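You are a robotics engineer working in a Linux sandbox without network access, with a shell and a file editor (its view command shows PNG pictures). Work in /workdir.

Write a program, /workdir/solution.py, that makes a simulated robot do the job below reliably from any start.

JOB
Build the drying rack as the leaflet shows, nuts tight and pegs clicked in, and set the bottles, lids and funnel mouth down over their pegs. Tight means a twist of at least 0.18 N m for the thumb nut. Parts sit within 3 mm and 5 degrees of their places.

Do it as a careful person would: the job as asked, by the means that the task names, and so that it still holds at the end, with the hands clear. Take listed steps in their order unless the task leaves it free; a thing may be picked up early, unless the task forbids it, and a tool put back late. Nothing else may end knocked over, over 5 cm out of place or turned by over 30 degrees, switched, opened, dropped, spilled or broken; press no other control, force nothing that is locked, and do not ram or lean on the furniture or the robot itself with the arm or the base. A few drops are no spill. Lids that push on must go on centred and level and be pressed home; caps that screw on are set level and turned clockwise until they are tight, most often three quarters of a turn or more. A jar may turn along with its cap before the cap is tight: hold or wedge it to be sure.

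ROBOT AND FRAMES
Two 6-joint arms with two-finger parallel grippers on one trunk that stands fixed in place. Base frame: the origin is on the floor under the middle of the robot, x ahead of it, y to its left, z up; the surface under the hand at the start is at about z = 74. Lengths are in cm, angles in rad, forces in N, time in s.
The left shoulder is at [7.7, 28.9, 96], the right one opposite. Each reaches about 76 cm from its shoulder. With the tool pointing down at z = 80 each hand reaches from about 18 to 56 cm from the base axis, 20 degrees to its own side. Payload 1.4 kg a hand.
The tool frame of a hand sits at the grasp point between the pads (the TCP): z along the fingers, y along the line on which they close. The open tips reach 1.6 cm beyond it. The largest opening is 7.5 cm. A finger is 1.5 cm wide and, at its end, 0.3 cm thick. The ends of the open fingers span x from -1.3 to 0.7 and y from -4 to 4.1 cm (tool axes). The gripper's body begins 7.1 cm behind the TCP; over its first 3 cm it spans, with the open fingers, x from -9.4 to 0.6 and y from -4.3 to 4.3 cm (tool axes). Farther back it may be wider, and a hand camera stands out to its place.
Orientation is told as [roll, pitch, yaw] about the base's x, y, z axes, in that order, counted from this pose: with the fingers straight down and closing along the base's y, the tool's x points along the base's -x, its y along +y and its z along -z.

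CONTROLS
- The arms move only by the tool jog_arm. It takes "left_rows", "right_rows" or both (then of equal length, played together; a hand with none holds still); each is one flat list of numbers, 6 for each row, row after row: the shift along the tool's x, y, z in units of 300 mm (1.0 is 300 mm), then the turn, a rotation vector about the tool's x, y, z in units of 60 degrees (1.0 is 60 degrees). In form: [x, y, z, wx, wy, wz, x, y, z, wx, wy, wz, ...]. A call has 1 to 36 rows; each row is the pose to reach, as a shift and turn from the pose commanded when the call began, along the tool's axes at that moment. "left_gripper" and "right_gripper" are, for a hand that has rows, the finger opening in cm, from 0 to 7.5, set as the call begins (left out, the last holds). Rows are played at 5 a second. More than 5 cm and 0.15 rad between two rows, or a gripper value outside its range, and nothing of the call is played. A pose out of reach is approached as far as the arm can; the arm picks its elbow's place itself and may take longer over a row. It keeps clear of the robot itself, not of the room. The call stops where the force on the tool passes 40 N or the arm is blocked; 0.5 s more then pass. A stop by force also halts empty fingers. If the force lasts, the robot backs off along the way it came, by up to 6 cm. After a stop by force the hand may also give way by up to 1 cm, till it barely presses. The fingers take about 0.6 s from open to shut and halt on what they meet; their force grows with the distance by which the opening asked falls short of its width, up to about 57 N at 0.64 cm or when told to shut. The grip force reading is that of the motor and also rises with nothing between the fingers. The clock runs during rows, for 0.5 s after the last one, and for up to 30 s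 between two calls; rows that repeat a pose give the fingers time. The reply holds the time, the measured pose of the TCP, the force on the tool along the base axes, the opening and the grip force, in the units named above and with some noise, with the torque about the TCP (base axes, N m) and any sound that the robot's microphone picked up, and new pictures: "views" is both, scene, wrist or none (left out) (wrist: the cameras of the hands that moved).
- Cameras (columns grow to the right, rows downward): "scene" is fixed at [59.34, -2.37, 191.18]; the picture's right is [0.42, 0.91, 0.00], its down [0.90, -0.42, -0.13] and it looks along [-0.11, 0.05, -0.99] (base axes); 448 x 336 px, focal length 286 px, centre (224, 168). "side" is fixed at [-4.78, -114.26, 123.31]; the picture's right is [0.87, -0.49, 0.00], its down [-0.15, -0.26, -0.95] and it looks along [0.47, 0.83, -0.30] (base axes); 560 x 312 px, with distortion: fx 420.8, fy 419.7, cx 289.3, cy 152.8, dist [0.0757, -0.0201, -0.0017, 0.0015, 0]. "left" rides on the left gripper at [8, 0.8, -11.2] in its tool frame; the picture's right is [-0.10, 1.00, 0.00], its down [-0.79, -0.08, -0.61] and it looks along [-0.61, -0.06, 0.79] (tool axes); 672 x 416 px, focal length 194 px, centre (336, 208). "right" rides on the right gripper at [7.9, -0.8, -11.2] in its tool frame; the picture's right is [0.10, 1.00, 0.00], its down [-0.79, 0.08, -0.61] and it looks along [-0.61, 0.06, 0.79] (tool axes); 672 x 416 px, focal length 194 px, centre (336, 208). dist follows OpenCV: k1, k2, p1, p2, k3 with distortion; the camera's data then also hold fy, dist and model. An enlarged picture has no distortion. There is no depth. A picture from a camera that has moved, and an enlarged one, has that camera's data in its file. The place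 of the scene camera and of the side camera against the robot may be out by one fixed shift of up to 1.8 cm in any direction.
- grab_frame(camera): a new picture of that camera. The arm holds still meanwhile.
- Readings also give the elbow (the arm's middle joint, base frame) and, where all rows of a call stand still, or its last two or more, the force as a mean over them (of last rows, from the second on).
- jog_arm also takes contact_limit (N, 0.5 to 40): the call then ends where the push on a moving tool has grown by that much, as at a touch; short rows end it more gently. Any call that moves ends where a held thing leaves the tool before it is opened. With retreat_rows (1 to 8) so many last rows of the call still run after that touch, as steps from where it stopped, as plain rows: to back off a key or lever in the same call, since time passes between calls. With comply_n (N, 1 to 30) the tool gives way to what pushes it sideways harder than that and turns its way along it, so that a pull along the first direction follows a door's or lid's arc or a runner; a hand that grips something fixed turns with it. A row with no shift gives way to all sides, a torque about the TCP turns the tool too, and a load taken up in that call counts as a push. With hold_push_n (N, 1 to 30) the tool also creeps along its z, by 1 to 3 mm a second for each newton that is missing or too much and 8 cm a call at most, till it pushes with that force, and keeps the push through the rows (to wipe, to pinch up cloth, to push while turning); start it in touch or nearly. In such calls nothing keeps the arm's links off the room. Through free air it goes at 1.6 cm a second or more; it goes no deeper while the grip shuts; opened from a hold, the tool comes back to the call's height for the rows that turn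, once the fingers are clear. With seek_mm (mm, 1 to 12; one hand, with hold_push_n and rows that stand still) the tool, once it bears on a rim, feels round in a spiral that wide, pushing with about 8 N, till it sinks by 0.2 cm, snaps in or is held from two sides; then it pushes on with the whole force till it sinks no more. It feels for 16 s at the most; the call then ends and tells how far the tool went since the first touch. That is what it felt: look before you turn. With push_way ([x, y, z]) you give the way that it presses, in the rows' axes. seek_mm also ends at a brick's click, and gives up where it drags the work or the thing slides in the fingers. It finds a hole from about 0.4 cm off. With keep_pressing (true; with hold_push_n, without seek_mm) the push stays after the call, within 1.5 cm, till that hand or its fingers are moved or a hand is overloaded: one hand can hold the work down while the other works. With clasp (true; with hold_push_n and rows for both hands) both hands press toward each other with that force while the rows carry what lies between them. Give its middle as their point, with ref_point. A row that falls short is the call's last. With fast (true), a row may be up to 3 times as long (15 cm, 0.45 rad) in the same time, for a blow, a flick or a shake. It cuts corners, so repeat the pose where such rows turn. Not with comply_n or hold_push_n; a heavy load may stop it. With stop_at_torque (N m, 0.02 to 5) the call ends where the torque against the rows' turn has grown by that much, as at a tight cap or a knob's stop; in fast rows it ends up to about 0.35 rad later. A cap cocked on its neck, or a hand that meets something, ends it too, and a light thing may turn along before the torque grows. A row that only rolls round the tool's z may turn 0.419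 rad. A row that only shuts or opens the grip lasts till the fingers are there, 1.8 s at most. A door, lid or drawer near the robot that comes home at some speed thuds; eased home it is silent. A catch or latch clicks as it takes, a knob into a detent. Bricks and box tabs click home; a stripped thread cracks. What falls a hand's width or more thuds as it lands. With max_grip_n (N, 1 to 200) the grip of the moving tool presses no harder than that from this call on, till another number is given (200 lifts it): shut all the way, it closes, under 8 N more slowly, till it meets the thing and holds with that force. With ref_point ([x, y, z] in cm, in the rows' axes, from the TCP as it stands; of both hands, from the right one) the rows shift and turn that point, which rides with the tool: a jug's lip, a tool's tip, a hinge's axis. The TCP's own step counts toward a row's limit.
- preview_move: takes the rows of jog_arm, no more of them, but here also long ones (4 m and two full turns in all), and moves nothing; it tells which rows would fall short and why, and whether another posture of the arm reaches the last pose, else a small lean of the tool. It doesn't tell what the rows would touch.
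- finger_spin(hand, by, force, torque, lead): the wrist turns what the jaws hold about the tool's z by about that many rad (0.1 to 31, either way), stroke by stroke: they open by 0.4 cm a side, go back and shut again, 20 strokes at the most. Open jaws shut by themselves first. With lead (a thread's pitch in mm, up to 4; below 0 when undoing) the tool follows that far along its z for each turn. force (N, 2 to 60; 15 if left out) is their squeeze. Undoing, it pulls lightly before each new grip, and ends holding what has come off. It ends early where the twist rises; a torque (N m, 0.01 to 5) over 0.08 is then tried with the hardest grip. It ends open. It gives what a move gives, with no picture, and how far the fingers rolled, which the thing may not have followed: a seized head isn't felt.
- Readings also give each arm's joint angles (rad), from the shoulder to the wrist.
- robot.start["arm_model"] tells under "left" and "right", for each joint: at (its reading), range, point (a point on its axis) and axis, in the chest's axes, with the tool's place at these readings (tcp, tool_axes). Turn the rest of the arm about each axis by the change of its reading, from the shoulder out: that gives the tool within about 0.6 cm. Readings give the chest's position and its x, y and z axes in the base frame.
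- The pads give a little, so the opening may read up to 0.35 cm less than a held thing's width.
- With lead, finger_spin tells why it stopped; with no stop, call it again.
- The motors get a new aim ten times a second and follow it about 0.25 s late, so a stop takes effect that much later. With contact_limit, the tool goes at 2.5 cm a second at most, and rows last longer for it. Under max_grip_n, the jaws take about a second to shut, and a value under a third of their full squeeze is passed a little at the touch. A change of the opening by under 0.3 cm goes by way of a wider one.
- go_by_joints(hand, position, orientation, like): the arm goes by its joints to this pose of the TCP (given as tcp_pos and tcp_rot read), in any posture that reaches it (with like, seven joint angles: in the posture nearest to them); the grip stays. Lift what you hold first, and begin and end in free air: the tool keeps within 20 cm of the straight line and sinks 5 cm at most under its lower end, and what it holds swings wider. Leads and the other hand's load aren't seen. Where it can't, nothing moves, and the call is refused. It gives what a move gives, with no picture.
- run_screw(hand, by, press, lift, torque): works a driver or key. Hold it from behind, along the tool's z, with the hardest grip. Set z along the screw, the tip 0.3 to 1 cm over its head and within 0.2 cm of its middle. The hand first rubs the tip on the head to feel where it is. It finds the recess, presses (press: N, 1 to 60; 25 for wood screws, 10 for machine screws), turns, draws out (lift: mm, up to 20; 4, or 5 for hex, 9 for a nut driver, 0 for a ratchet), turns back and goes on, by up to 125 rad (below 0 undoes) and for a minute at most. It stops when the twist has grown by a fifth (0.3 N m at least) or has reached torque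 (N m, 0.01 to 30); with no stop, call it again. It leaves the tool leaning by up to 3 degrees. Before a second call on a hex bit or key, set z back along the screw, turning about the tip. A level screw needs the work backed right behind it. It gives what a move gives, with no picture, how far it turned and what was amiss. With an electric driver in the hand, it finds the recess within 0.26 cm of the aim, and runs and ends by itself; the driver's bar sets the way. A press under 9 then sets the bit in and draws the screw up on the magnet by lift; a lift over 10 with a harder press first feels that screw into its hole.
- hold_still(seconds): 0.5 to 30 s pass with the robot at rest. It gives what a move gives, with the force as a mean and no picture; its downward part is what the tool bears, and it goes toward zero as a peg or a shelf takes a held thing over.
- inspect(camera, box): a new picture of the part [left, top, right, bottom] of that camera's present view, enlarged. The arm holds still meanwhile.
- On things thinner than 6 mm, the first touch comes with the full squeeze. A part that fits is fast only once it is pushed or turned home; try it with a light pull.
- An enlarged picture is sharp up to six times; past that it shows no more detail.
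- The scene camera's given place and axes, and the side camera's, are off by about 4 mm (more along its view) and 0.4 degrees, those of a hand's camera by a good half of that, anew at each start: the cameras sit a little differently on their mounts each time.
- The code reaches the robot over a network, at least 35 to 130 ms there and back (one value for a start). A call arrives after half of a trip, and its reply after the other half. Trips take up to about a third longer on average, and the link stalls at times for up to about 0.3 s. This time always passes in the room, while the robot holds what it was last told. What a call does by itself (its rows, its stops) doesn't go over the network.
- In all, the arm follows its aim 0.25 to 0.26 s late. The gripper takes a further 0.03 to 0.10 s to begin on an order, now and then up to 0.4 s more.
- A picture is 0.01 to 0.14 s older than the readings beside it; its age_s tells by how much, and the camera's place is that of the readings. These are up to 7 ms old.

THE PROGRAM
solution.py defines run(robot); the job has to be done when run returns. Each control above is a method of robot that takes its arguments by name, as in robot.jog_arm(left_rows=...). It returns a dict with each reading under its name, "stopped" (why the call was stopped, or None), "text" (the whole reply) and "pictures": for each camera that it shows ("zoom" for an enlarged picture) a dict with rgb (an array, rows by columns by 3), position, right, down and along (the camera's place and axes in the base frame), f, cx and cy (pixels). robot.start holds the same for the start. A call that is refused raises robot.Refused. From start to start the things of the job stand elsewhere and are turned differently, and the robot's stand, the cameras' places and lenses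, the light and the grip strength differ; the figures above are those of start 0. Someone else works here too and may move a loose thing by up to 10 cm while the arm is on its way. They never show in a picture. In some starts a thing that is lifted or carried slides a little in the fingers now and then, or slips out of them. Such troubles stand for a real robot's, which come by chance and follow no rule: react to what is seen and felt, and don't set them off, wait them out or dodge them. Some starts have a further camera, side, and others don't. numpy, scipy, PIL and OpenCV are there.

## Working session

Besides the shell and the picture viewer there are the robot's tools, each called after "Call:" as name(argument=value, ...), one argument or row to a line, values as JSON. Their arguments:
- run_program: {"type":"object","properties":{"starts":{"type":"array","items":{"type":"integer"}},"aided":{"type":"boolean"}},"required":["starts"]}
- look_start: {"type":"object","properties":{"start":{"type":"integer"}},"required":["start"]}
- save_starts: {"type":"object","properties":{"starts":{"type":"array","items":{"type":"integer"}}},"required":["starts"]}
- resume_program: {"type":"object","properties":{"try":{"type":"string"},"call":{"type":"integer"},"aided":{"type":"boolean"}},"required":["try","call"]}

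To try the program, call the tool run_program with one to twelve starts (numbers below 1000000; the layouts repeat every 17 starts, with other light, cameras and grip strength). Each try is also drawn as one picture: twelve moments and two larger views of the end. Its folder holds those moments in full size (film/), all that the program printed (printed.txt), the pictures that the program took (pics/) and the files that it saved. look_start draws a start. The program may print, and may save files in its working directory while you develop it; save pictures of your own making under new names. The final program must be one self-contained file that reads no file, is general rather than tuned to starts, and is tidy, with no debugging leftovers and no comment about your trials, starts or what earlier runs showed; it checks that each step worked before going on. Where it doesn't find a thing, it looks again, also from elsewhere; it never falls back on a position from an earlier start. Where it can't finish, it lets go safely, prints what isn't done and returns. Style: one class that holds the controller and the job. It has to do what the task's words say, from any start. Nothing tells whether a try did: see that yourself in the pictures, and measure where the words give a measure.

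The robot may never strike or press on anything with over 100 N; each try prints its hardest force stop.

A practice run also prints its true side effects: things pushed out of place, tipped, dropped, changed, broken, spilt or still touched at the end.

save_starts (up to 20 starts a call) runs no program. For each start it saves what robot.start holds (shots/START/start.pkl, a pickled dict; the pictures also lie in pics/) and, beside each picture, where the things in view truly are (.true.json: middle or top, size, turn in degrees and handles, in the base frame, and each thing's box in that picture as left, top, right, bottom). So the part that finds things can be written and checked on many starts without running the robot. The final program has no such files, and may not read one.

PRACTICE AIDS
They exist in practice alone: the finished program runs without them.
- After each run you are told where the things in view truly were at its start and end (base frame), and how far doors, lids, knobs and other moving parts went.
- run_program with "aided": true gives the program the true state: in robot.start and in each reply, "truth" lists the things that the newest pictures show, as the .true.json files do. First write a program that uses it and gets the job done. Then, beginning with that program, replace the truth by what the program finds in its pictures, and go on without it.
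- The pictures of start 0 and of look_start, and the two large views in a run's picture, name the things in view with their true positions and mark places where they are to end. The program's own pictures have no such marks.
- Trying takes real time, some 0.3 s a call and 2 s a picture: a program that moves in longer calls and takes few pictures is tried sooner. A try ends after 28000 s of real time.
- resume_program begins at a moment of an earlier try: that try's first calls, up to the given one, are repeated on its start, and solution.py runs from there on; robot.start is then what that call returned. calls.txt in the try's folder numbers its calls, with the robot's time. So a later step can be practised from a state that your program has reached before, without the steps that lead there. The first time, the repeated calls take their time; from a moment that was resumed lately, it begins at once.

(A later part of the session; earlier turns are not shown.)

```bash
cd /workdir; cat src/17_shapes* src/30_arm*
```

```text
def solid(corners):
    """A convex piece of a shape: its corners, its planes, and its edges with the two planes of each."""
    corners = np.asarray(corners, float)
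    hull = ConvexHull(corners)
    planes, names = np.unique(hull.equations.round(6), axis=0, return_inverse=True)
    names = names.ravel()
    faces, places = np.nonzero(names[:, None] < names[hull.neighbors])
    ends = hull.simplices[faces[:, None], (places[:, None] + [1, 2]) % 3]
    middle = (corners.min(0) + corners.max(0)) / 2
    return Record(corners=corners, planes=planes, edges=corners[ends], middle=middle,
                  sides=np.c_[names[faces], names[hull.neighbors[faces, places]]],
                  radius=np.linalg.norm(corners - middle, axis=1).max())


def circle(count):
    angles = (np.arange(count) + 0.5) * 2 * np.pi / count
    return np.c_[np.cos(angles), np.sin(angles), np.zeros(count)]


def lathe(*profile, sides=36, at=(0, 0, 0)):
    """A round piece from pairs of height and radius."""
    return solid(np.vstack([circle(sides) * radius + height * UP + at for height, radius in profile]))


def box(xs, ys, zs):
    return solid(list(itertools.product(xs, ys, zs)))


def basin(length, width, corner, height, flare):
    centres = np.sign(circle(32)) * [length / 2 - corner, width / 2 - corner, 0]
    return solid(np.vstack([centres + circle(32) * corner + height * UP, centres + circle(32) * (corner - flare)]))


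def skin(piece, spacing):
    """Points spread over a piece's surface."""
    low, high = piece.corners.min(0), piece.corners.max(0)
    axes = [np.linspace(a, b, 2 + int((b - a) / spacing)) for a, b in zip(low, high)]
    points = np.array(list(itertools.product(*axes)))
    depths = (points @ piece.planes[:, :3].T + piece.planes[:, 3]).max(1)
    return np.vstack([points[(depths > -0.6) & (depths < 0.3)], piece.corners[::1 + len(piece.corners) // 30]])


def shape(tint, *pieces, holes=(), crisp_above=-np.inf):
    """Tint weighs the logarithms of red, green and blue so that the thing outscores what is around it."""
    corners = np.vstack([piece.corners for piece in pieces])
    middle = (corners.min(0) + corners.max(0)) / 2
    return Record(tint=np.array(tint, float), pieces=pieces, holes=np.reshape(holes, (-1, 4)), corners=corners,
                  crisp_above=crisp_above, length=corners[:, 2].max(), radius=np.linalg.norm(corners[:, :2], axis=1).max(),
                  middle=middle, bound=np.linalg.norm(corners - middle, axis=1).max())


# The deck's frame lies in its top face, with x along it and y toward the row of four holes.
# The pan's frame has the same axes as the seated deck, and lies on the table.
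STUD_HOLES = [(x, 0.0, 0.0) for x in (14.2, -14.2)]
LONG_HOLES = [(x, 3.1, 0.0) for x in (-9.3, -3.1, 3.1, 9.3)]
SHORT_HOLES = [(x, -3.8, 0.0) for x in (-7.0, 0.0, 7.0)]
TAB = np.array([0, -0.5, 0])
BLOCK_HOLES = [(-2.6, y, 0.0) for y in (7.5, 2.5, -2.5)] + [(2.6, y, 0.0) for y in (7.5, 2.5, -2.5, -7.5)]
LANDMARK_HEIGHTS = {"pan": TABLE, "deck": TABLE + 1.8, "block": TABLE + 1.95}
TRAYS = {"deck": (0, 4.8, 0), "block": (-2.7, 0, 0)}  # the middle of the tray that each lies on, in its frame
COUNTS = {"funnel": 1, "lid": 3, "bottle": 3, "nut": 2, "short peg": 3, "long peg": 4}
BULGES = {"deck": 1.0, "funnel": 1.0, "lid": 1.3, "bottle": 4.8, "nut": 1.0, "short peg": 1.5, "long peg": 1.5}  # along a part
SURE = {"funnel": 0.33, "lid": 0.35, "bottle": 0.35, "nut": 0.35, "short peg": 0.4, "long peg": 0.3}
STEPS = ([("deck", (0, 0, 0))] + [("nut", hole) for hole in STUD_HOLES] + [("long peg", hole) for hole in LONG_HOLES]
         + [("short peg", hole) for hole in SHORT_HOLES] + [("funnel", LONG_HOLES[3])]
         + [("bottle", hole) for hole in LONG_HOLES[:3]] + [("lid", hole) for hole in SHORT_HOLES])
DECK_HEIGHT = 2.8  # of the seated deck's top over the table
CLOSE = {"deck": 0.4, "funnel": 0.3, "lid": 0.3, "bottle": 0.3, "nut": 0.3, "short peg": 0.3, "long peg": 0.2}
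STEM = lathe((0, 0.37), (0.11, 0.465), (1.05, 0.465))
COLLAR = lathe((1.0, 0.95), (1.9, 0.95), (2.2, 0.45))
SHAPES = {
    "pan": shape([-0.8, -0.8, -0.8], basin(34, 15.6, 2.5, 2.0, 0.3), crisp_above=1.8),
    "stud": shape([0, 0, 0], lathe((2.0, 0.4), (4.0, 0.4), sides=8)),
    "deck": shape([-1.2, 2.4, -1.2], box((-15.8, 15.8), (-6.38, 6.38), (-1.2, 0)), box((-2.1, 2.1), (-1, 0), (0, 2)),
                  holes=[hole + (0.46,) for hole in STUD_HOLES] + [hole + (0.485,) for hole in LONG_HOLES + SHORT_HOLES]),
    "block": shape([1.5, 0, -1.5], box((-4.19, 4.19), (-9.81, 9.81), (-1.33, 0)), holes=[hole + (0.52,) for hole in BLOCK_HOLES]),
    "tray": shape([0, 0, 0], box((-17.3, 17.3), (-12.3, 12.3), (0, 0.6)),
                  *[box((-17.3, 17.3), (12.3 * side, 11.9 * side), (0, 0.9)) for side in (1, -1)],
                  *[box((17.3 * side, 16.9 * side), (-12.3, 12.3), (0, 0.9)) for side in (1, -1)]),
    "leaflet": shape([0, 0, 0], solid([(x, y, z) for x, z in ((0, 0), (14.7, 26.6), (16, 0)) for y in (-21.2, 21.2)])),
    "plan": shape([-0.8, -0.8, -0.8], solid([(0.485 * slope + thick, y, 0.875 * slope) for slope in (1.4, 8.3)
                                             for y in (-18, -2.5) for thick in (0, 0.05)])),  # printed on the leaflet
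    "stand": shape([0, 0, 0], box((-15, 15.3), (-42, 42), (70, 85.1)),
                   *[lathe((85, 5.9), (96, 6.1), (104, 4.3), sides=12, at=(6, y, 0)) for y in (-30, 30)]),
    "nut": shape([-0.7, -0.7, -0.7], lathe((0, 0.8), (0.55, 0.8)), lathe((0.5, 1.385), (1.6, 1.385)),
                 holes=[(0, 0, 1.6, 0.42)]),
    "long peg": shape([0, 0, 0], STEM, COLLAR, lathe((2.1, 0.445), (6.51, 0.4), (6.75, 0.28)), holes=[(0, 0, 1.9, -0.95)]),
    "short peg": shape([0.8, 0.4, -1.2], STEM, COLLAR, lathe((2.1, 0.46), (3.0, 0.385), (3.28, 0.27)), holes=[(0, 0, 1.9, -0.95)]),
    "bottle": shape([-2.5, 0.5, 2.0], lathe((0, 1.48), (1.14, 1.48)), lathe((1.04, 1.48), (2.04, 2.12), (8.58, 2.115), (8.8, 1.8))),
    "funnel": shape([1.6, -1.0, -0.6], lathe((0, 2.8), (0.58, 2.71), (3.6, 0.845)), lathe((3.5, 0.845), (6.6, 0.742))),
    "lid": shape([-1.0, -0.6, 1.6], lathe((0, 1.77), (2.52, 1.77), (2.68, 1.64))),
    "fingertips": shape([-0.8, -0.8, -0.8], *[solid([(x, side * (3.786 + y), z) for z, thick, back in ((1.6, 0.256, -0.62), (-0.6, 0.655, -2.47))
                                                     for x in (0.52, back) for y in (0, thick)]) for side in (1, -1)], crisp_above=-0.3),
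}

# The hand in the tool frame. The profile of a finger is its thickness and its back edge along z.
PROFILE = ((1.6, 0.26, -0.62), (0.9, 0.39, -1.2), (0.0, 0.55, -1.97), (-1.0, 0.8, -2.85), (-2.2, 1.2, -4.2),
           (-3.5, 1.7, -6.2), (-4.6, 2.2, -8.6), (-5.4, 2.4, -9.6), (-7.0, 2.4, -9.6))
FINGER = [solid([(x, y, z) for z, thick, back in part for x in (0.52, back) for y in (0, thick)])
          for part in (PROFILE[:5], PROFILE[4:])]
PALM = box((-9.6, 0.6), (-4.3, 4.3), (-8.3, -7.0))
WRIST = lathe((-19, 3.2), (-8.3, 2.9), sides=12, at=(-4.4, 0, 0))
TIP_POINTS, ROOT_POINTS = (np.array([(x, y, z) for z, thick, back in part for y in (0, thick)
                                     for x in np.linspace(0.52, back, 2 + int(-back * density))])
                           for part, density in ((PROFILE[:4], 1.3), (PROFILE[4:], 0.5)))
CAMERA_POINTS = np.array([(x, y, z) for y in (-1.9, 0, 1.9) for x, z in
                          ((9.8, -12.1), (8.8, -10.9), (8.6, -13.2), (7.4, -11.7), (5, -11.6), (2.5, -11.6), (0, -11.6))])
BODY_POINTS = np.vstack([skin(PALM, 2.2), skin(WRIST, 2.6), CAMERA_POINTS])
OUTPOSTS = np.vstack([PALM.corners, WRIST.corners[::2], CAMERA_POINTS[[0, 2, 7, 14, 16]]]
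                     + [[(x, side * (3.75 + thick), z) for z, thick, back in PROFILE[::2] for x in (0.52, back)] for side in (1, -1)])

# Where a part may be pinched: from and to which height, and its radius there.
BANDS = {"deck": [(0.1, 2.0, 0.5)], "nut": [(0.5, 1.6, 1.37)], "long peg": [(2.3, 6.4, 0.43), (1.0, 1.9, 0.95)],
         "short peg": [(2.2, 3.05, 0.42), (1.0, 1.9, 0.95)], "bottle": [(2.2, 8.6, 2.12)], "funnel": [(3.8, 6.5, 0.79)],
         "lid": [(0.0, 2.5, 1.77)]}
PAD_SPOTS = ((-0.25, 0, 0.2), (-0.1, 0, 0.7), (-0.05, 0, 1.1), (0.2, 0, 1.3), (-0.3, 0, 1.3))  # where a pinch is centred
TILTS = np.r_[np.arange(-180, -60, 15), np.arange(-60, 46, 7.5), 49, 52, 55, np.arange(60, 180, 15)] * DEG  # against a part
LEANS = {"funnel": 18 * DEG, "long peg": 6.5 * DEG}  # of a lying part's axis
WIDE, NARROW = 2.2, 1.0  # how far the fingers open beyond a part's width
REGRIP = 1.5  # the drawback of putting a part down on its way
PITCH = 0.125  # of the studs' thread
NUT_REST = 0.7  # how far above the deck a nut rests before it is turned
TIGHT = 0.42  # the twist in N m that a nut must resist; up to 0.15 of it is the arm's own friction
COVERS = {"bottle": 5.75, "funnel": 5.75, "lid": 2.3}  # the height of the peg that a part goes over
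ASTRAY = {"nut": 0.4, "bottle": 0.42, "funnel": 0.35, "lid": 0.24}  # seen farther from its place, a part is set anew


def lying_poses(kind, place, floor, count):
    """A part lying on a floor with its middle over a place, pointing this many ways, toward the robot first."""
    form, lean, poses = SHAPES[kind], LEANS.get(kind, 0.0), []
    for yaw in np.pi + np.arange(count) * 2 * np.pi / count:
        pose = along([0, 0, 0], turn(yaw * UP) @ [np.cos(lean), 0, -np.sin(lean)])
        pose[:3, 3] = np.r_[place - pose[:2, 2] * form.length / 2, floor - carry(pose, form.corners)[:, 2].min()]
        poses.append(pose)
    return poses
    # ------------------------------------------------------------------ kinematics

    @staticmethod
    def joint_frames(hand, joints):
        """The frames of the six joints and, last, of the tool. Works on stacks of postures."""
        joints = np.asarray(joints, float)
        pose, frames = frame([6, 30 * SIDE[hand], 96]), []
        for index, axis in enumerate(JOINT_AXES):
            link = frame(np.broadcast_to(LINKS[index], joints.shape[:-1] + (3,)))
            a, b = (axis + 1) % 3, (axis + 2) % 3
            link[..., a, a] = link[..., b, b] = np.cos(joints[..., index])
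            link[..., b, a] = np.sin(joints[..., index])
            link[..., a, b] = -link[..., b, a]
            pose = pose @ link
            frames.append(pose)
        return frames + [pose @ FLANGE]

    def forward(self, hand, joints):
        return self.joint_frames(hand, joints)[-1]

    @staticmethod
    def inverse(hand, tool):
        """The joint angles that give tool poses, and how far these keep from the joints' ends."""
        wrist = (tool @ invert(FLANGE))[..., :3, 3] - [6, 30 * SIDE[hand], 96]
        yaw = np.arctan2(wrist[..., 1], wrist[..., 0])
        cos, sin = np.cos(yaw), np.sin(yaw)
        x, y, z = (tool[..., :3, index] for index in range(3))
        swing = np.arcsin(np.clip(cos * z[..., 1] - sin * z[..., 0], -1, 1))
        pitch = np.arctan2(-z[..., 2], cos * z[..., 0] + sin * z[..., 1])
        normal = np.stack([np.sin(pitch) * cos, np.sin(pitch) * sin, np.cos(pitch)], -1)
        roll = np.arctan2((y * normal).sum(-1), -(x * normal).sum(-1))
        out = np.hypot(wrist[..., 0], wrist[..., 1]) - LINKS[1, 0] - LINKS[4, 0] * np.cos(pitch)
        high = wrist[..., 2] + LINKS[4, 0] * np.sin(pitch)
        upper, lower = np.linalg.norm(LINKS[2:4], axis=1)
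        bend = np.arccos(np.clip((out ** 2 + high ** 2 - upper ** 2 - lower ** 2) / (2 * upper * lower), -1, 1))
        shoulder = np.arctan2(out, high) - np.arctan2(lower * np.sin(bend), upper + lower * np.cos(bend))
        elbow = bend - np.arctan2(LINKS[3, 0], LINKS[3, 2])
        joints = np.stack([yaw, shoulder, elbow, pitch - shoulder - elbow, swing, roll], -1)
        return joints, np.minimum(joints - JOINT_LOW, JOINT_HIGH - joints).min(-1)

    def jacobian(self, hand, joints, point):
        """Shift (cm) of a point given in the tool's frame, and the tool's turn, per rad of each joint."""
        frames = self.joint_frames(hand, joints)
        axes = np.array([frames[index][:3, axis] for index, axis in enumerate(JOINT_AXES)])
        levers = carry(frames[6], point) - np.array([pose[:3, 3] for pose in frames[:6]])
        return np.hstack([np.cross(axes, levers), axes]).T

    def loads(self, hand, joints):
        """The torque of the arm's own weight on each joint."""
        frames = self.joint_frames(hand, joints)
        origins = [pose[..., :3, 3] for pose in frames]
        middles = [(origins[index] + origins[index + 1]) / 2 for index in range(5)]
        middles.append(carry(frames[5], [7, 0, 0]))
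        torques = []
        for index, axis in enumerate(JOINT_AXES):
            moment = sum(LINK_MASSES[k] * (middles[k] - origins[index]) for k in range(index, 6))
            torques.append((np.cross(moment, -0.0981 * UP) * frames[index][..., :3, axis]).sum(-1))
        return np.stack(torques, -1)

    def true_joints(self, arm, joints):
        return joints + arm.offsets + FLEX * self.loads(arm.name, joints) + np.eye(6)[0] * arm.play

    @staticmethod
    def footing(arm):
        """What takes an arm from where it is told to stand to where it truly stands."""
        foot = frame([6, 30 * SIDE[arm.name], 96])
        return nudged(foot, arm.base + BASE_TILT) @ invert(foot)

    def tool(self, arm, joints=None):
        """Where the tool truly is, now or at these joint readings."""
        return self.footing(arm) @ self.forward(arm.name, self.true_joints(arm, arm.joints if joints is None else joints))

    def joints_for(self, arm, tool):
        """The joint readings at which the tool truly has these poses, and their room to the ends."""
        joints, room = self.inverse(arm.name, invert(self.footing(arm)) @ tool)
        joints = joints - arm.offsets - FLEX * self.loads(arm.name, joints)
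        return joints, np.minimum(room + 0.05, np.minimum(joints - JOINT_LOW, JOINT_HIGH - joints).min(-1))

    # ------------------------------------------------------------------ motion

    def note_joints(self, arm, joints):
        arm.play = np.clip(arm.play - (joints[0] - arm.joints[0]), -YAW_PLAY, YAW_PLAY)
        arm.joints = joints

    def read(self, reply):
        """Takes in the readings of a reply."""
        self.reply = reply if "time_s" in reply else self.reply
        self.heard += "".join(line for line in reply["text"].lower().splitlines() if "heard" in line)
        for name, arm in self.arms.items():
            if name + "_tcp_pos" in reply:
                rotation = Rotation.from_euler("xyz", reply[name + "_tcp_rot"]).as_matrix() @ FINGERS_DOWN
                self.note_joints(arm, self.inverse(name, frame(reply[name + "_tcp_pos"], rotation))[0])
                arm.gap, arm.angles = reply[name + "_finger_gap"], reply[name + "_joint angles"]
                arm.force = np.array(reply[name + "_ft_force"])
                arm.moment = np.array(reply[name + "_moment"])
        return reply

    def play(self, arm, commands, grip=None, **options):
        """Sends joint commands, one a row, as rows of jog_arm. Tells whether all of them ran."""
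        commands = np.clip(np.atleast_2d(commands), JOINT_LOW, JOINT_HIGH)
        poses = self.forward(arm.name, np.vstack([arm.command, commands]))
        steps = difference(poses[1:], poses[:-1])
        pieces = np.ceil(np.maximum(np.linalg.norm(steps[:, :3], axis=1) / 4.8,
                                    np.linalg.norm(steps[:, 3:], axis=1) / 0.144) + 1e-6).astype(int)
        commands = np.vstack([np.linspace(a, b, count + 1)[1:] for a, b, count
                              in zip(np.vstack([arm.command, commands]), commands, pieces)])
        if grip is not None:
            options[arm.name + "_gripper"] = float(np.clip(grip, 0, 7.5))
        while len(commands):
            poses = invert(self.forward(arm.name, arm.command)) @ self.forward(arm.name, commands[:36])
            rows = difference(poses, np.eye(4))
            far = np.flatnonzero(np.linalg.norm(rows[:, 3:], axis=1) > 2.7)
            rows = rows[:far[0]] if len(far) else rows
            options[arm.name + "_rows"] = (rows / np.repeat([30, 60 * DEG], 3)).ravel().tolist()
            reply = self.read(self.robot.jog_arm(**options))
            arm.command, commands = commands[len(rows) - 1], commands[len(rows):]
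            if reply["stopped"] or "out of reach" in reply["text"]:
                self.log("STOP", reply["stopped"], "|", [line for line in reply["text"].splitlines() if "reach" in line or "stop" in line])
                arm.command, arm.bias, arm.lean, arm.adrift = arm.joints.copy(), np.zeros(6), np.zeros(6), True
                if "stop_at_torque" in options:
                    return False
                raise Mishap(reply["stopped"] or "a pose was out of reach")
        return True

    def bands(self, arm, joints):
        """By how much friction makes each joint trail its command."""
        return DEAD_BAND + LOAD_BAND * np.abs(self.loads(arm.name, joints)) + arm.drag

    def follow(self, arm, path, speed=20.0, grip=None, rest=0, push=None, **options):
        """Moves through postures, easing in and out, with the command led ahead of the friction.

        Push is a point on the tool and the downward forces there at the start and the end, in N.
        """
        path = np.vstack([arm.joints, path])
        dense = np.vstack([path[:1]] + [np.linspace(a, b, 7)[1:] for a, b in zip(path, path[1:])])
        poses = self.forward(arm.name, dense)
        steps = difference(poses[1:], poses[:-1])
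        clock = np.r_[0, np.cumsum(1e-6 + np.maximum(np.linalg.norm(steps[:, :3], axis=1) / speed,
                                                     np.linalg.norm(steps[:, 3:], axis=1) / 0.68))]
        ramp = min(0.5, clock[-1])
        times = np.linspace(0, clock[-1] + ramp, int(np.ceil((clock[-1] + ramp) * 5)) + 1)[1:]
        done = (times ** 2 - np.maximum(times - ramp, 0) ** 2 - np.maximum(times - clock[-1], 0) ** 2) / (2 * ramp)
        wanted = np.stack([np.interp(done, clock, dense[:, index]) for index in range(6)], 1)
        commands, turning_point, lean = [], arm.joints.copy(), arm.lean.copy()
        for joints, band in zip(wanted, self.bands(arm, wanted)):
            moved = np.abs(joints - turning_point) > 0.035 * DEG
            lean = np.where(moved, np.sign(joints - turning_point), lean)
            turning_point = np.where(moved, joints, turning_point)
            commands.append(joints + arm.bias + lean * band)
        commands = np.array(commands + commands[-1:] * rest)
        if push is not None:
            forces = np.interp(np.arange(1, len(commands) + 1), [0, max(1, len(commands) - 1)], push[1:])
            for command, force in zip(commands, forces):
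                command += force * self.torques(arm, command, push[0]) / STIFFNESS
        if not self.play(arm, commands, grip, **options):
            return False
        arm.lean = lean
        if push is None and rest:
            miss = np.clip(wanted[-1] - arm.joints, -0.5 * DEG, 0.5 * DEG) * (np.abs(path[-1] - path[0]) > 0.5 * DEG)
            self.log("~", arm.name, speed, rest, np.degrees([wanted[-1] - arm.joints, path[-1] - path[0], arm.bias, arm.drag, wanted[-1]]).ravel(), lean)
            arm.bias, arm.drag = arm.bias + 0.08 * miss, arm.drag + 0.08 * miss * lean
        return True

    def line(self, arm, goal, start=None):
        """The postures on a straight way of the tool."""
        start = self.tool(arm) if start is None else start
        step = difference(goal, start)
        count = 1 + int(np.linalg.norm(step[:3]) / 1.5 + np.linalg.norm(step[3:]) / 0.15)
        path = self.joints_for(arm, nudged(start, np.arange(1, count + 1)[:, None] / count * step))[0]
        shift = path[-1, 0] - arm.joints[0] - arm.play
        path[:, 0] -= -np.sign(shift) * YAW_PLAY if abs(shift) > 0.035 * DEG else arm.play
        return path

    def slide(self, arm, goal, speed=8.0, **options):
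        return self.follow(arm, self.line(arm, goal), speed, **options)

    def settle(self, arm, goal, within=0.17, tries=4):
        """Goes straight to a goal in free air, and corrects the tool's place till it is this near."""
        self.slide(arm, goal, 6.0, rest=1)
        for _ in range(tries):
            self.log("settle", difference(goal, self.tool(arm))[:3])
            if np.linalg.norm((goal - self.tool(arm))[:3, 3]) < within:
                break
            miss = self.line(arm, goal)[-1] - arm.joints
            lean = np.where(np.abs(miss) > 0.05 * DEG, np.sign(miss), arm.lean)
            step = np.where(lean == arm.lean, miss, 1.7 * lean * self.bands(arm, arm.joints) - miss) * (np.abs(miss) > 0.05 * DEG)
            self.play(arm, [arm.command + step] * 2)
            arm.lean = lean

    def torques(self, arm, joints, point):
        """The joints' torques with which a point on the tool presses down with 1 N."""
        return -self.jacobian(arm.name, joints, point)[2] / 100

    def fingers(self, arm, gap, **options):
        self.play(arm, [arm.command] * 2, gap, **options)

    def anchor(self, arm):
        """Makes the pose that the robot holds as commanded known again. Only in free air."""
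        tool = self.forward(arm.name, arm.joints)
        angles = Rotation.from_matrix(tool[:3, :3] @ FINGERS_DOWN).as_euler("xyz")
        command = arm.joints.copy()
        try:
            self.read(self.robot.go_by_joints(hand=arm.name, position=tool[:3, 3].tolist(), orientation=angles.tolist(),
                                              like=arm.angles))
        except self.robot.Refused:
            return
        arm.command, arm.bias, arm.lean, arm.adrift = command, np.zeros(6), np.zeros(6), False
```

```bash
cd /workdir; cat src/40_vision* src/45_calib*
```

```text
    # ------------------------------------------------------------------ fitting shapes to pictures

    def eye(self, view):
        """The pose of the camera that took a picture: its axes are right, down and along."""
        if view.arm is None:
            return nudged(view.told, self.scene_error)
        tool = self.footing(view.arm) @ self.forward(view.arm.name, view.joints + view.arm.offsets)
        return tool @ nudged(np.eye(4), view.arm.mount) @ view.arm.camera

    def keep(self, picture, arm=None):
        """A picture, with what is needed to tell later from where it was taken."""
        axes = Rotation.from_matrix(np.c_[picture["right"], picture["down"], picture["along"]]).as_matrix()
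        view = Record(arm=arm, told=frame(picture["position"], axes), focal=picture["f"], rgb=picture["rgb"],
                      centre=np.array([picture["cx"], picture["cy"]]), size=np.array(picture["rgb"].shape[1::-1]))
        if arm is not None:
            view.joints = self.true_joints(arm, arm.joints) - arm.offsets
        view.eye = self.eye(view)
        view.hands = [piece for other in self.arms.values() if arm is None or arm is other
                      for piece in self.hand_pieces(invert(view.eye) @ self.tool(other), other.gap)]
        return view

    def look(self, arm=None, points=None, box=None):
        """A new picture from a hand's camera or the scene camera, enlarged round the points or to a box."""
        name = "scene" if arm is None else arm.name
        lens = self.lenses[name]
        if points is not None:
            if arm is not None:
                lens.joints = self.true_joints(arm, arm.joints) - arm.offsets
            lens.eye = self.eye(lens)
            pixels = np.clip(self.project(lens, points)[0], 0, lens.size)
            half = lens.size / 2 * np.clip((np.ptp(pixels, axis=0) / lens.size).max(), 0.2, 1)
            middle = np.clip((pixels.min(0) + pixels.max(0)) / 2, half, lens.size - half)
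            box = np.r_[middle - half, middle + half].round() if half[0] < 0.45 * lens.size[0] else None
        for _ in range(4):
            if box is None:
                view = self.keep(self.read(self.robot.grab_frame(camera=name))["pictures"][name], arm)
            else:
                view = self.keep(self.read(self.robot.inspect(camera=name, box=[int(edge) for edge in box]))["pictures"]["zoom"], arm)
            if arm is None:
                break
            before, arm.lens_place = arm.lens_place, carry(invert(self.forward(name, arm.joints)), view.told[:3, 3])
            if np.linalg.norm(arm.lens_place - before) < 0.17:
                break
            self.log("unsteady", arm.lens_place - before)
            self.read(self.robot.hold_still(seconds=0.6))
        return view

    @staticmethod
    def project(view, points):
        """The pixels at which points appear, and their depths."""
        local = (points - view.eye[:3, 3]) @ view.eye[:3, :3]
        return view.focal * local[..., :2] / np.maximum(local[..., 2:], 1e-3) + view.centre, local[..., 2]

    @staticmethod
    def rays(view, pixels):
        flat = (np.asarray(pixels, float) - view.centre) / view.focal
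        return unit(np.concatenate([flat, np.ones(flat.shape[:-1] + (1,))], -1)) @ view.eye[:3, :3].T

    def on_plane(self, view, pixels, height):
        """Where the rays through pixels come to a height."""
        rays, origin = self.rays(view, pixels), view.eye[:3, 3]
        return origin + rays * ((height - origin[2]) / np.minimum(rays[..., 2:], -1e-3))

    @staticmethod
    def hides(piece, pose, origin, points, margin=0.0, short=0.08):
        """Which sight lines from origin to the points run into a piece more than this short of them."""
        origin, ways = (origin - pose[:3, 3]) @ pose[:3, :3], (points - origin) @ pose[:3, :3]
        way = piece.middle - origin
        hidden = (ways @ way) ** 2 > (way @ way - (piece.radius + 2 * margin) ** 2) * (ways ** 2).sum(1)
        if hidden.any():
            slopes = ways[hidden] @ piece.planes[:, :3].T + 1e-12
            shares = (margin - piece.planes[:, 3] - piece.planes[:, :3] @ origin) / slopes
            enter, leave = np.where(slopes < 0, shares, 0).max(1), np.where(slopes > 0, shares, np.inf).min(1)
            hidden[hidden] = (enter < leave) & ((1 - enter) * np.linalg.norm(ways[hidden], axis=1) > short)
        return hidden

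    @staticmethod
    def hand_pieces(tool, gap):
        """The pieces of a hand with their poses."""
        fingers = [tool @ frame([0, side * gap / 2, 0], np.diag([1, side, 1])) for side in (1, -1)]
        return list(itertools.product(FINGER, fingers)) + [(PALM, tool), (WRIST, tool)]

    def covered(self, view, points, thing=None):
        """Which points are out of a picture, or behind the hand or another known thing."""
        pixels, depths = self.project(view, points)
        hidden = (depths < 2) | (pixels < 4).any(1) | (pixels > view.size - 4).any(1)
        origin, pieces = view.eye[:3, 3], []
        if hidden.all():
            return hidden
        sights = unit(points[~hidden] - origin)
        for other in self.things:
            if other is not thing and other.pose is not None:
                form = SHAPES[other.kind]
                way = other.pose[:3, :3] @ form.middle + other.pose[:3, 3] - origin
                if (sights @ way).max() ** 2 > way @ way - form.bound ** 2:
                    pieces += [(piece, other.pose, 0.0) for piece in form.pieces]
        pieces += [(piece, view.eye @ pose, 0.1 if view.arm else 0.8) for piece, pose in view.hands]
        for piece, pose, margin in pieces:
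            if not hidden.all():
                hidden[~hidden] = self.hides(piece, pose, origin, points[~hidden], margin, 0.45)
        return hidden

    def outline(self, form, pose, view, count=110):
        """Points on the outline of a shape and on its holes, the outward way at each, and its tint."""
        origin = carry(invert(pose), view.eye[:3, 3])
        edges, normals = [], []
        for piece in form.pieces:
            facing = (piece.planes[:, :3] @ origin + piece.planes[:, 3] > 0)[piece.sides]
            rim = facing[:, 0] != facing[:, 1]
            edges.append(piece.edges[rim])
            normals.append(piece.planes[piece.sides[rim], :3].sum(1))
        edges, normals = np.vstack(edges), np.vstack(normals)
        runs = edges[:, 1] - edges[:, 0]
        marks = np.r_[0, np.cumsum(np.linalg.norm(runs, axis=1))]
        share, index = np.modf(np.interp((np.arange(count) + 0.5) / count * marks[-1], marks, np.arange(len(marks))))
        index = index.astype(int)
        points = edges[index, 0] + share[:, None] * runs[index]
        outward = unit(np.cross(runs[index], points - origin))
        outward *= np.sign((outward * normals[index]).sum(1))[:, None]
        free = points[:, 2] > form.crisp_above
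        for piece in form.pieces:
            free &= ~self.hides(piece, np.eye(4), origin, points + 0.03 * outward, short=-np.inf)
        points, outward = points[free], outward[free]
        tints = np.tile(form.tint, (len(points), 1))
        if len(form.holes) and origin[2] > form.holes[0, 2]:
            ring = circle(14 if len(form.holes) > 1 else 24)
            rims = (form.holes[:, None, :3] + form.holes[:, None, 3:] * ring).reshape(-1, 3)
            spokes = np.tile(ring, (len(form.holes), 1))
            inward = unit(np.cross(np.cross(UP, spokes), rims - origin))
            inward *= -np.sign((inward * spokes).sum(1))[:, None]
            free = np.all([~self.hides(piece, np.eye(4), origin, rims + 0.03 * UP) for piece in form.pieces], 0)
            points, outward = np.vstack([points, rims[free]]), np.vstack([outward, inward[free]])
            tints = np.vstack([tints, np.ones((free.sum(), 3))])
        return carry(pose, points), outward @ pose[:3, :3].T, tints

    @staticmethod
    def sample(view, pixels, step):
        """The colours at pixels, blurred to suit this step between them."""
        places = (pixels - 0.5).reshape(len(pixels), -1, 2)
        low = np.clip(places.min((0, 1)) - 2 * step - 2, 0, view.size - 2).astype(int)
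        high = np.clip(places.max((0, 1)) + 2 * step + 3, low + 2, view.size).astype(int)
        patch = cv2.GaussianBlur(view.rgb[low[1]:high[1], low[0]:high[0]].astype(np.float32), (0, 0), 0.6 * step)
        colours = cv2.remap(patch, (places - low).astype(np.float32), None, cv2.INTER_CUBIC, None, cv2.BORDER_REPLICATE)
        return np.maximum(colours, 0).reshape(pixels.shape[:-1] + (3,))

    def probe(self, thing, pose, pivot, view, doubt, slack, lenient):
        """Looks across a thing's outline as far as its pose is in doubt.

        Gives for each point how it moves across with the pivot, and how much each place across looks
        like the thing's edge, both in steps that suit the doubt.
        """
        points, outward, tints = self.outline(SHAPES[thing.kind], pose, view)
        shown = ~self.covered(view, points, thing)
        if shown.sum() < 6:
            return None
        points, outward, tints = points[shown], outward[shown], tints[shown]
        pixels = self.project(view, points)[0]
        tangents = unit(self.project(view, points + 1e-3 * np.cross(outward, unit(points - view.eye[:3, 3])))[0] - pixels)
        moved = self.project(view, points + 1e-3 * outward)[0] - pixels
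        normals = unit(moved - (moved * tangents).sum(1, keepdims=True) * tangents)
        gains = (moved * normals).sum(1, keepdims=True) * 1e3 * outward
        slopes = np.hstack([gains, np.cross(points - pivot[:3, 3], gains)])
        spreads = np.sqrt(((slopes @ doubt) * slopes).sum(1))
        step = max(0.75, np.sort(spreads)[len(spreads) * 4 // 5] / 6, slack * np.linalg.norm(gains, axis=1).mean())
        across, beside = np.arange(-18, 19)[:, None, None] * step, np.array([-1.3, 0, 1.3])[:, None] * step
        strips = self.sample(view, pixels[:, None, None] + across * normals[:, None, None] + beside * tangents[:, None, None], step)
        slant, strips = np.linalg.norm(strips[:, 4:-4, 2] - strips[:, 4:-4, 0], axis=2), strips.mean(2)
        contrast = np.linalg.norm(strips[:, 4:-2] - strips[:, 2:-4], axis=2)
        logs = np.log(strips + 12)
        fitting = np.clip(((logs[:, :-6] - logs[:, 6:]) * tints[:, None]).sum(2), 0, 1)
        pale = np.clip(1.6 - 4 * np.ptp(logs[:, :-6], axis=2), 0, 1) * np.clip(strips[:, :-6].mean(2) / 30 - 2, 0, 1)
        fitting = np.maximum(np.where(tints.any(1, keepdims=True), fitting, pale), lenient)
        faint = 14 - lenient * np.clip(9 - 0.06 * strips[:, 4:-4].mean(2), 0, 9)
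        before, middle, after = contrast[:, :-2], contrast[:, 1:-1], contrast[:, 2:]
        scores = ((middle > before) & (middle >= after)) * middle ** 2 / (middle ** 2 + faint ** 2 + slant ** 2) * fitting[:, 1:-1]
        places = np.arange(-14, 15) + 0.5 * (after - before) / np.maximum(2 * middle - before - after, 1e-6)
        return Record(slopes=slopes / step, spreads=spreads / step, scores=scores, step=step,
                      places=np.where(scores > 0, places, 0), points=points, pixels=pixels, normals=normals)

    def locate(self, thing, guess, doubt, views, rounds=4, slack=0.025, lenient=0.0, riders=()):
        """Fits a thing's pose, with what rides on it, to pictures. Doubt is the covariance of the guess, as a step of nudged.

        Gives the pose, what the pictures alone tell of it (an inverse covariance), the share of the
        outline that lies on fitting edges, and the number of outline points in sight.
        """
        pose, prior, search = guess, np.linalg.inv(doubt), doubt
        members = [(thing, np.eye(4))] + [(rider, invert(thing.pose) @ rider.pose) for rider in riders]
        for count in range(rounds):
            probes = list(filter(None, (self.probe(member, pose @ place, pose, view, search, slack, lenient)
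                                        for view in views for member, place in members)))
            if not probes:
                return Record(pose=guess, told=np.zeros((6, 6)), score=0.0, points=0)
            slopes, scores, places = (np.vstack([getattr(probe, name) for probe in probes])
                                      for name in ("slopes", "scores", "places"))
            rows, gone = np.arange(len(scores)), difference(pose, guess)
            step = np.zeros(6)
            if count < rounds - 1:
                smooth = np.pad(cv2.GaussianBlur(scores, (9, 1), 1.3) * 3.2, ((0, 0), (1, 1)))
                few = rows[::1 + len(rows) // 200]
                for narrowing in (1.0, 0.3):
                    steps = step + narrowing * DICE @ np.linalg.cholesky(search).T
                    columns = np.clip(steps @ slopes[few].T + 15.5, 0, 30).astype(int)
                    merit = smooth.take(few * 31 + columns).mean(1)
                    step = steps[np.argmax(merit - 0.012 * (((gone + steps) @ prior) * (gone + steps)).sum(1))]
            for width in (2.0, 1.3, 0.9, 0.9):
                misses = places - (slopes @ step)[:, None]
                likely = scores * np.exp(-0.5 * (misses / width) ** 2)
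                best = likely.argmax(1)
                weights = likely[rows, best]
                told = slopes.T @ (slopes * weights[:, None])
                step = step + np.linalg.solve(told + prior, slopes.T @ (weights * misses[rows, best]) - prior @ (gone + step))
            pose = nudged(pose, step)
            search = np.linalg.inv(told / 150 + np.linalg.inv(search) * 1.5)
        return Record(pose=pose, told=told, score=weights.mean(), points=len(rows), probes=probes, misses=misses[rows, best],
                      weights=weights)

    # ------------------------------------------------------------------ landmarks and calibration

    def top_view(self, view, height):
        """A picture laid flat on the grid at this height, and where it shows anything."""
        lens = np.array([[view.focal, 0, view.centre[0] - 0.5], [0, view.focal, view.centre[1] - 0.5], [0, 0, 1]])
        cells = np.c_[[0, CELL, 0], [CELL, 0, 0], np.r_[GRID[0, 0], height] - view.eye[:3, 3]]
        colours = cv2.warpPerspective(cv2.GaussianBlur(view.rgb, (0, 0), 0.7), lens @ view.eye[:3, :3].T @ cells,
                                      GRID.shape[1::-1], None, cv2.INTER_LINEAR | cv2.WARP_INVERSE_MAP, cv2.BORDER_REPLICATE)
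        coarse = GRID[2::4, 2::4]
        points = np.dstack([coarse, np.full(coarse.shape[:2], height + 1)]).reshape(-1, 3)
        shown = (~self.covered(view, points) & (self.project(view, points)[1] < (60 if view.arm else 200)))
        shown = cv2.erode(shown.reshape(coarse.shape[:2]).astype(np.uint8), np.ones((2, 2), np.uint8))
        return colours.astype(np.float32), np.kron(shown, np.ones((4, 4), np.float32))

    def find_landmark(self, kind, views, height):
        """Searches the pictures of one camera pose for the pan, the deck or the block. Gives its pose or None."""
        form, thing, best = SHAPES[kind], Record(kind=kind, pose=None), None
        colours, shown = self.top_view(views[0], TABLE + 2)
        tint = cv2.resize(np.log(colours + 12) @ form.tint.astype(np.float32), None, None, 0.5, 0.5, cv2.INTER_AREA)
        shown, half = shown[::2, ::2], form.corners[:, :2].max(0)
        offsets = np.stack(np.meshgrid(*[np.arange(-42, 43) * 2 * CELL] * 2, indexing="ij"), -1)
        yaws, merits = np.arange(-90, 90, 7.5) * DEG, []
        for yaw in yaws:
            beyond = (np.abs(offsets @ turn(yaw * UP)[:2, :2]) - half).max(-1)
            zones = [(beyond < 0) & (beyond > -2.5), (beyond > 0.5) & (beyond < 2.5)]
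            inner, outer = (cv2.filter2D(tint, -1, (zone / zone.sum()).astype(np.float32)) for zone in zones)
            merits.append((inner - outer) * shown)
        for row, column in peaks(np.max(merits, 0), 8, 4, 0.1):
            yaw = yaws[np.argmax([merit[row, column] for merit in merits])]
            for flip in (0, np.pi) if len(form.holes) else (0,):
                guess = level(*GRID[2 * row, 2 * column], height, yaw + flip)
                fit = self.locate(thing, guess, spread(0.7, 0.01, 0.2, 0.07), views[:1], 5)
                fit = self.locate(thing, fit.pose, spread(0.3, 0.01, 0.3, 0.01), views)
                if fit.points > 60 and fit.score > 0.45 and (best is None or fit.score > best.score):
                    best = fit
        return best and level(*best.pose[:2, 3], height, yaw_of(best.pose))

    def sight_fingertips(self, arm, views):
        """Finds how a hand's camera sits on its mount, from pictures that show the open fingers."""
        things, self.things = self.things, []
        views = [Record(**{**vars(view), "eye": arm.camera, "hands": []}) for view in views]
        fit = self.locate(Record(kind="fingertips"), np.eye(4), swung(spread(0.2, 0.004), arm.camera, np.eye(4)), views, 5, 0.015)
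        self.log("fingertips", fit.score, fit.points, difference(fit.pose, np.eye(4)) * [1, 1, 1, 57, 57, 57])
        self.things = things
        if self.merit(fit) > 0.35:
            arm.camera = invert(fit.pose) @ arm.camera

    def sight_landmarks(self, views, shift, spin):
        """Where the landmarks appear from one camera pose, which is in doubt by a shift and a spin."""
        sightings, eye = [], views[0].eye
        for thing in self.things:
            if thing.kind in LANDMARK_HEIGHTS:
                fit = self.locate(thing, thing.pose, swung(spread(shift, spin), eye, thing.pose), views[:1], 6)
                fit = self.locate(thing, fit.pose, swung(spread(0.15, 0.003), eye, thing.pose), views)
                if fit.points > 50 and fit.score > 0.5:
                    doubt = np.linalg.inv(fit.told / 4 + 1e-4 * np.eye(6))
                    doubt += swung(spread(0.03, 0.12 * DEG if views[0].arm else 0), eye, thing.pose)
                    sightings.append(Record(view=views[0], thing=thing, seen=invert(eye) @ fit.pose,
                                            weight=np.linalg.inv(np.linalg.cholesky(doubt))))
        return sightings

    def calibrate(self, sightings):
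        """Fits the joints' offsets, the cameras' mounts and the landmarks' poses to the sightings."""
        marks = [thing for thing in self.things if thing.kind in LANDMARK_HEIGHTS]
        poses, arms = [mark.pose for mark in marks], list(self.arms.values())
        of_arm = np.r_[np.array([0.6, 0.6, 1.3, 2.0, 2.0, 2.3]) * DEG, 1.2, 0.4, 0.5, 0.3 * DEG, 0.35 * DEG, 1e-5,
                       [0.04] * 3, [0.25 * DEG] * 3]
        spreads = np.r_[[0.9] * 3, [0.35 * DEG] * 3, of_arm, of_arm, np.tile([3, 3, 0.02, 0.001, 0.001, 0.1], len(marks))]
        groups = [(arm, [one for one in sightings if one.view.arm is arm]) for arm in [None] + arms]

        def misfit(values):
            blocks = (values * spreads).reshape(-1, 6)
            self.scene_error = blocks[0]
            for arm, block in zip(arms, (blocks[1:4], blocks[4:7])):
                arm.offsets, arm.base, arm.mount = block
            for mark, pose, step in zip(marks, poses, blocks[7:]):
                mark.pose = nudged(pose, step)
            misses = [values]
            for arm, group in groups:
                if group:
                    eyes = self.eye(Record(arm=arm, joints=np.array([one.view.joints for one in group])) if arm else group[0].view)
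                    steps = difference(eyes @ [one.seen for one in group], np.array([one.thing.pose for one in group]))
                    steps = np.einsum("nij,nj->ni", [one.weight for one in group], steps)
                    misses.append((steps / (1 + (steps ** 2).sum(1, keepdims=True) / 30) ** 0.35).ravel())
            return np.concatenate(misses)

        known = np.concatenate([self.scene_error] + [np.r_[arm.offsets, arm.base, arm.mount] for arm in arms]
                               + [np.zeros(6 * len(marks))])
        return misfit(least_squares(misfit, known / spreads, method="lm", xtol=1e-4, ftol=1e-4).x)
```

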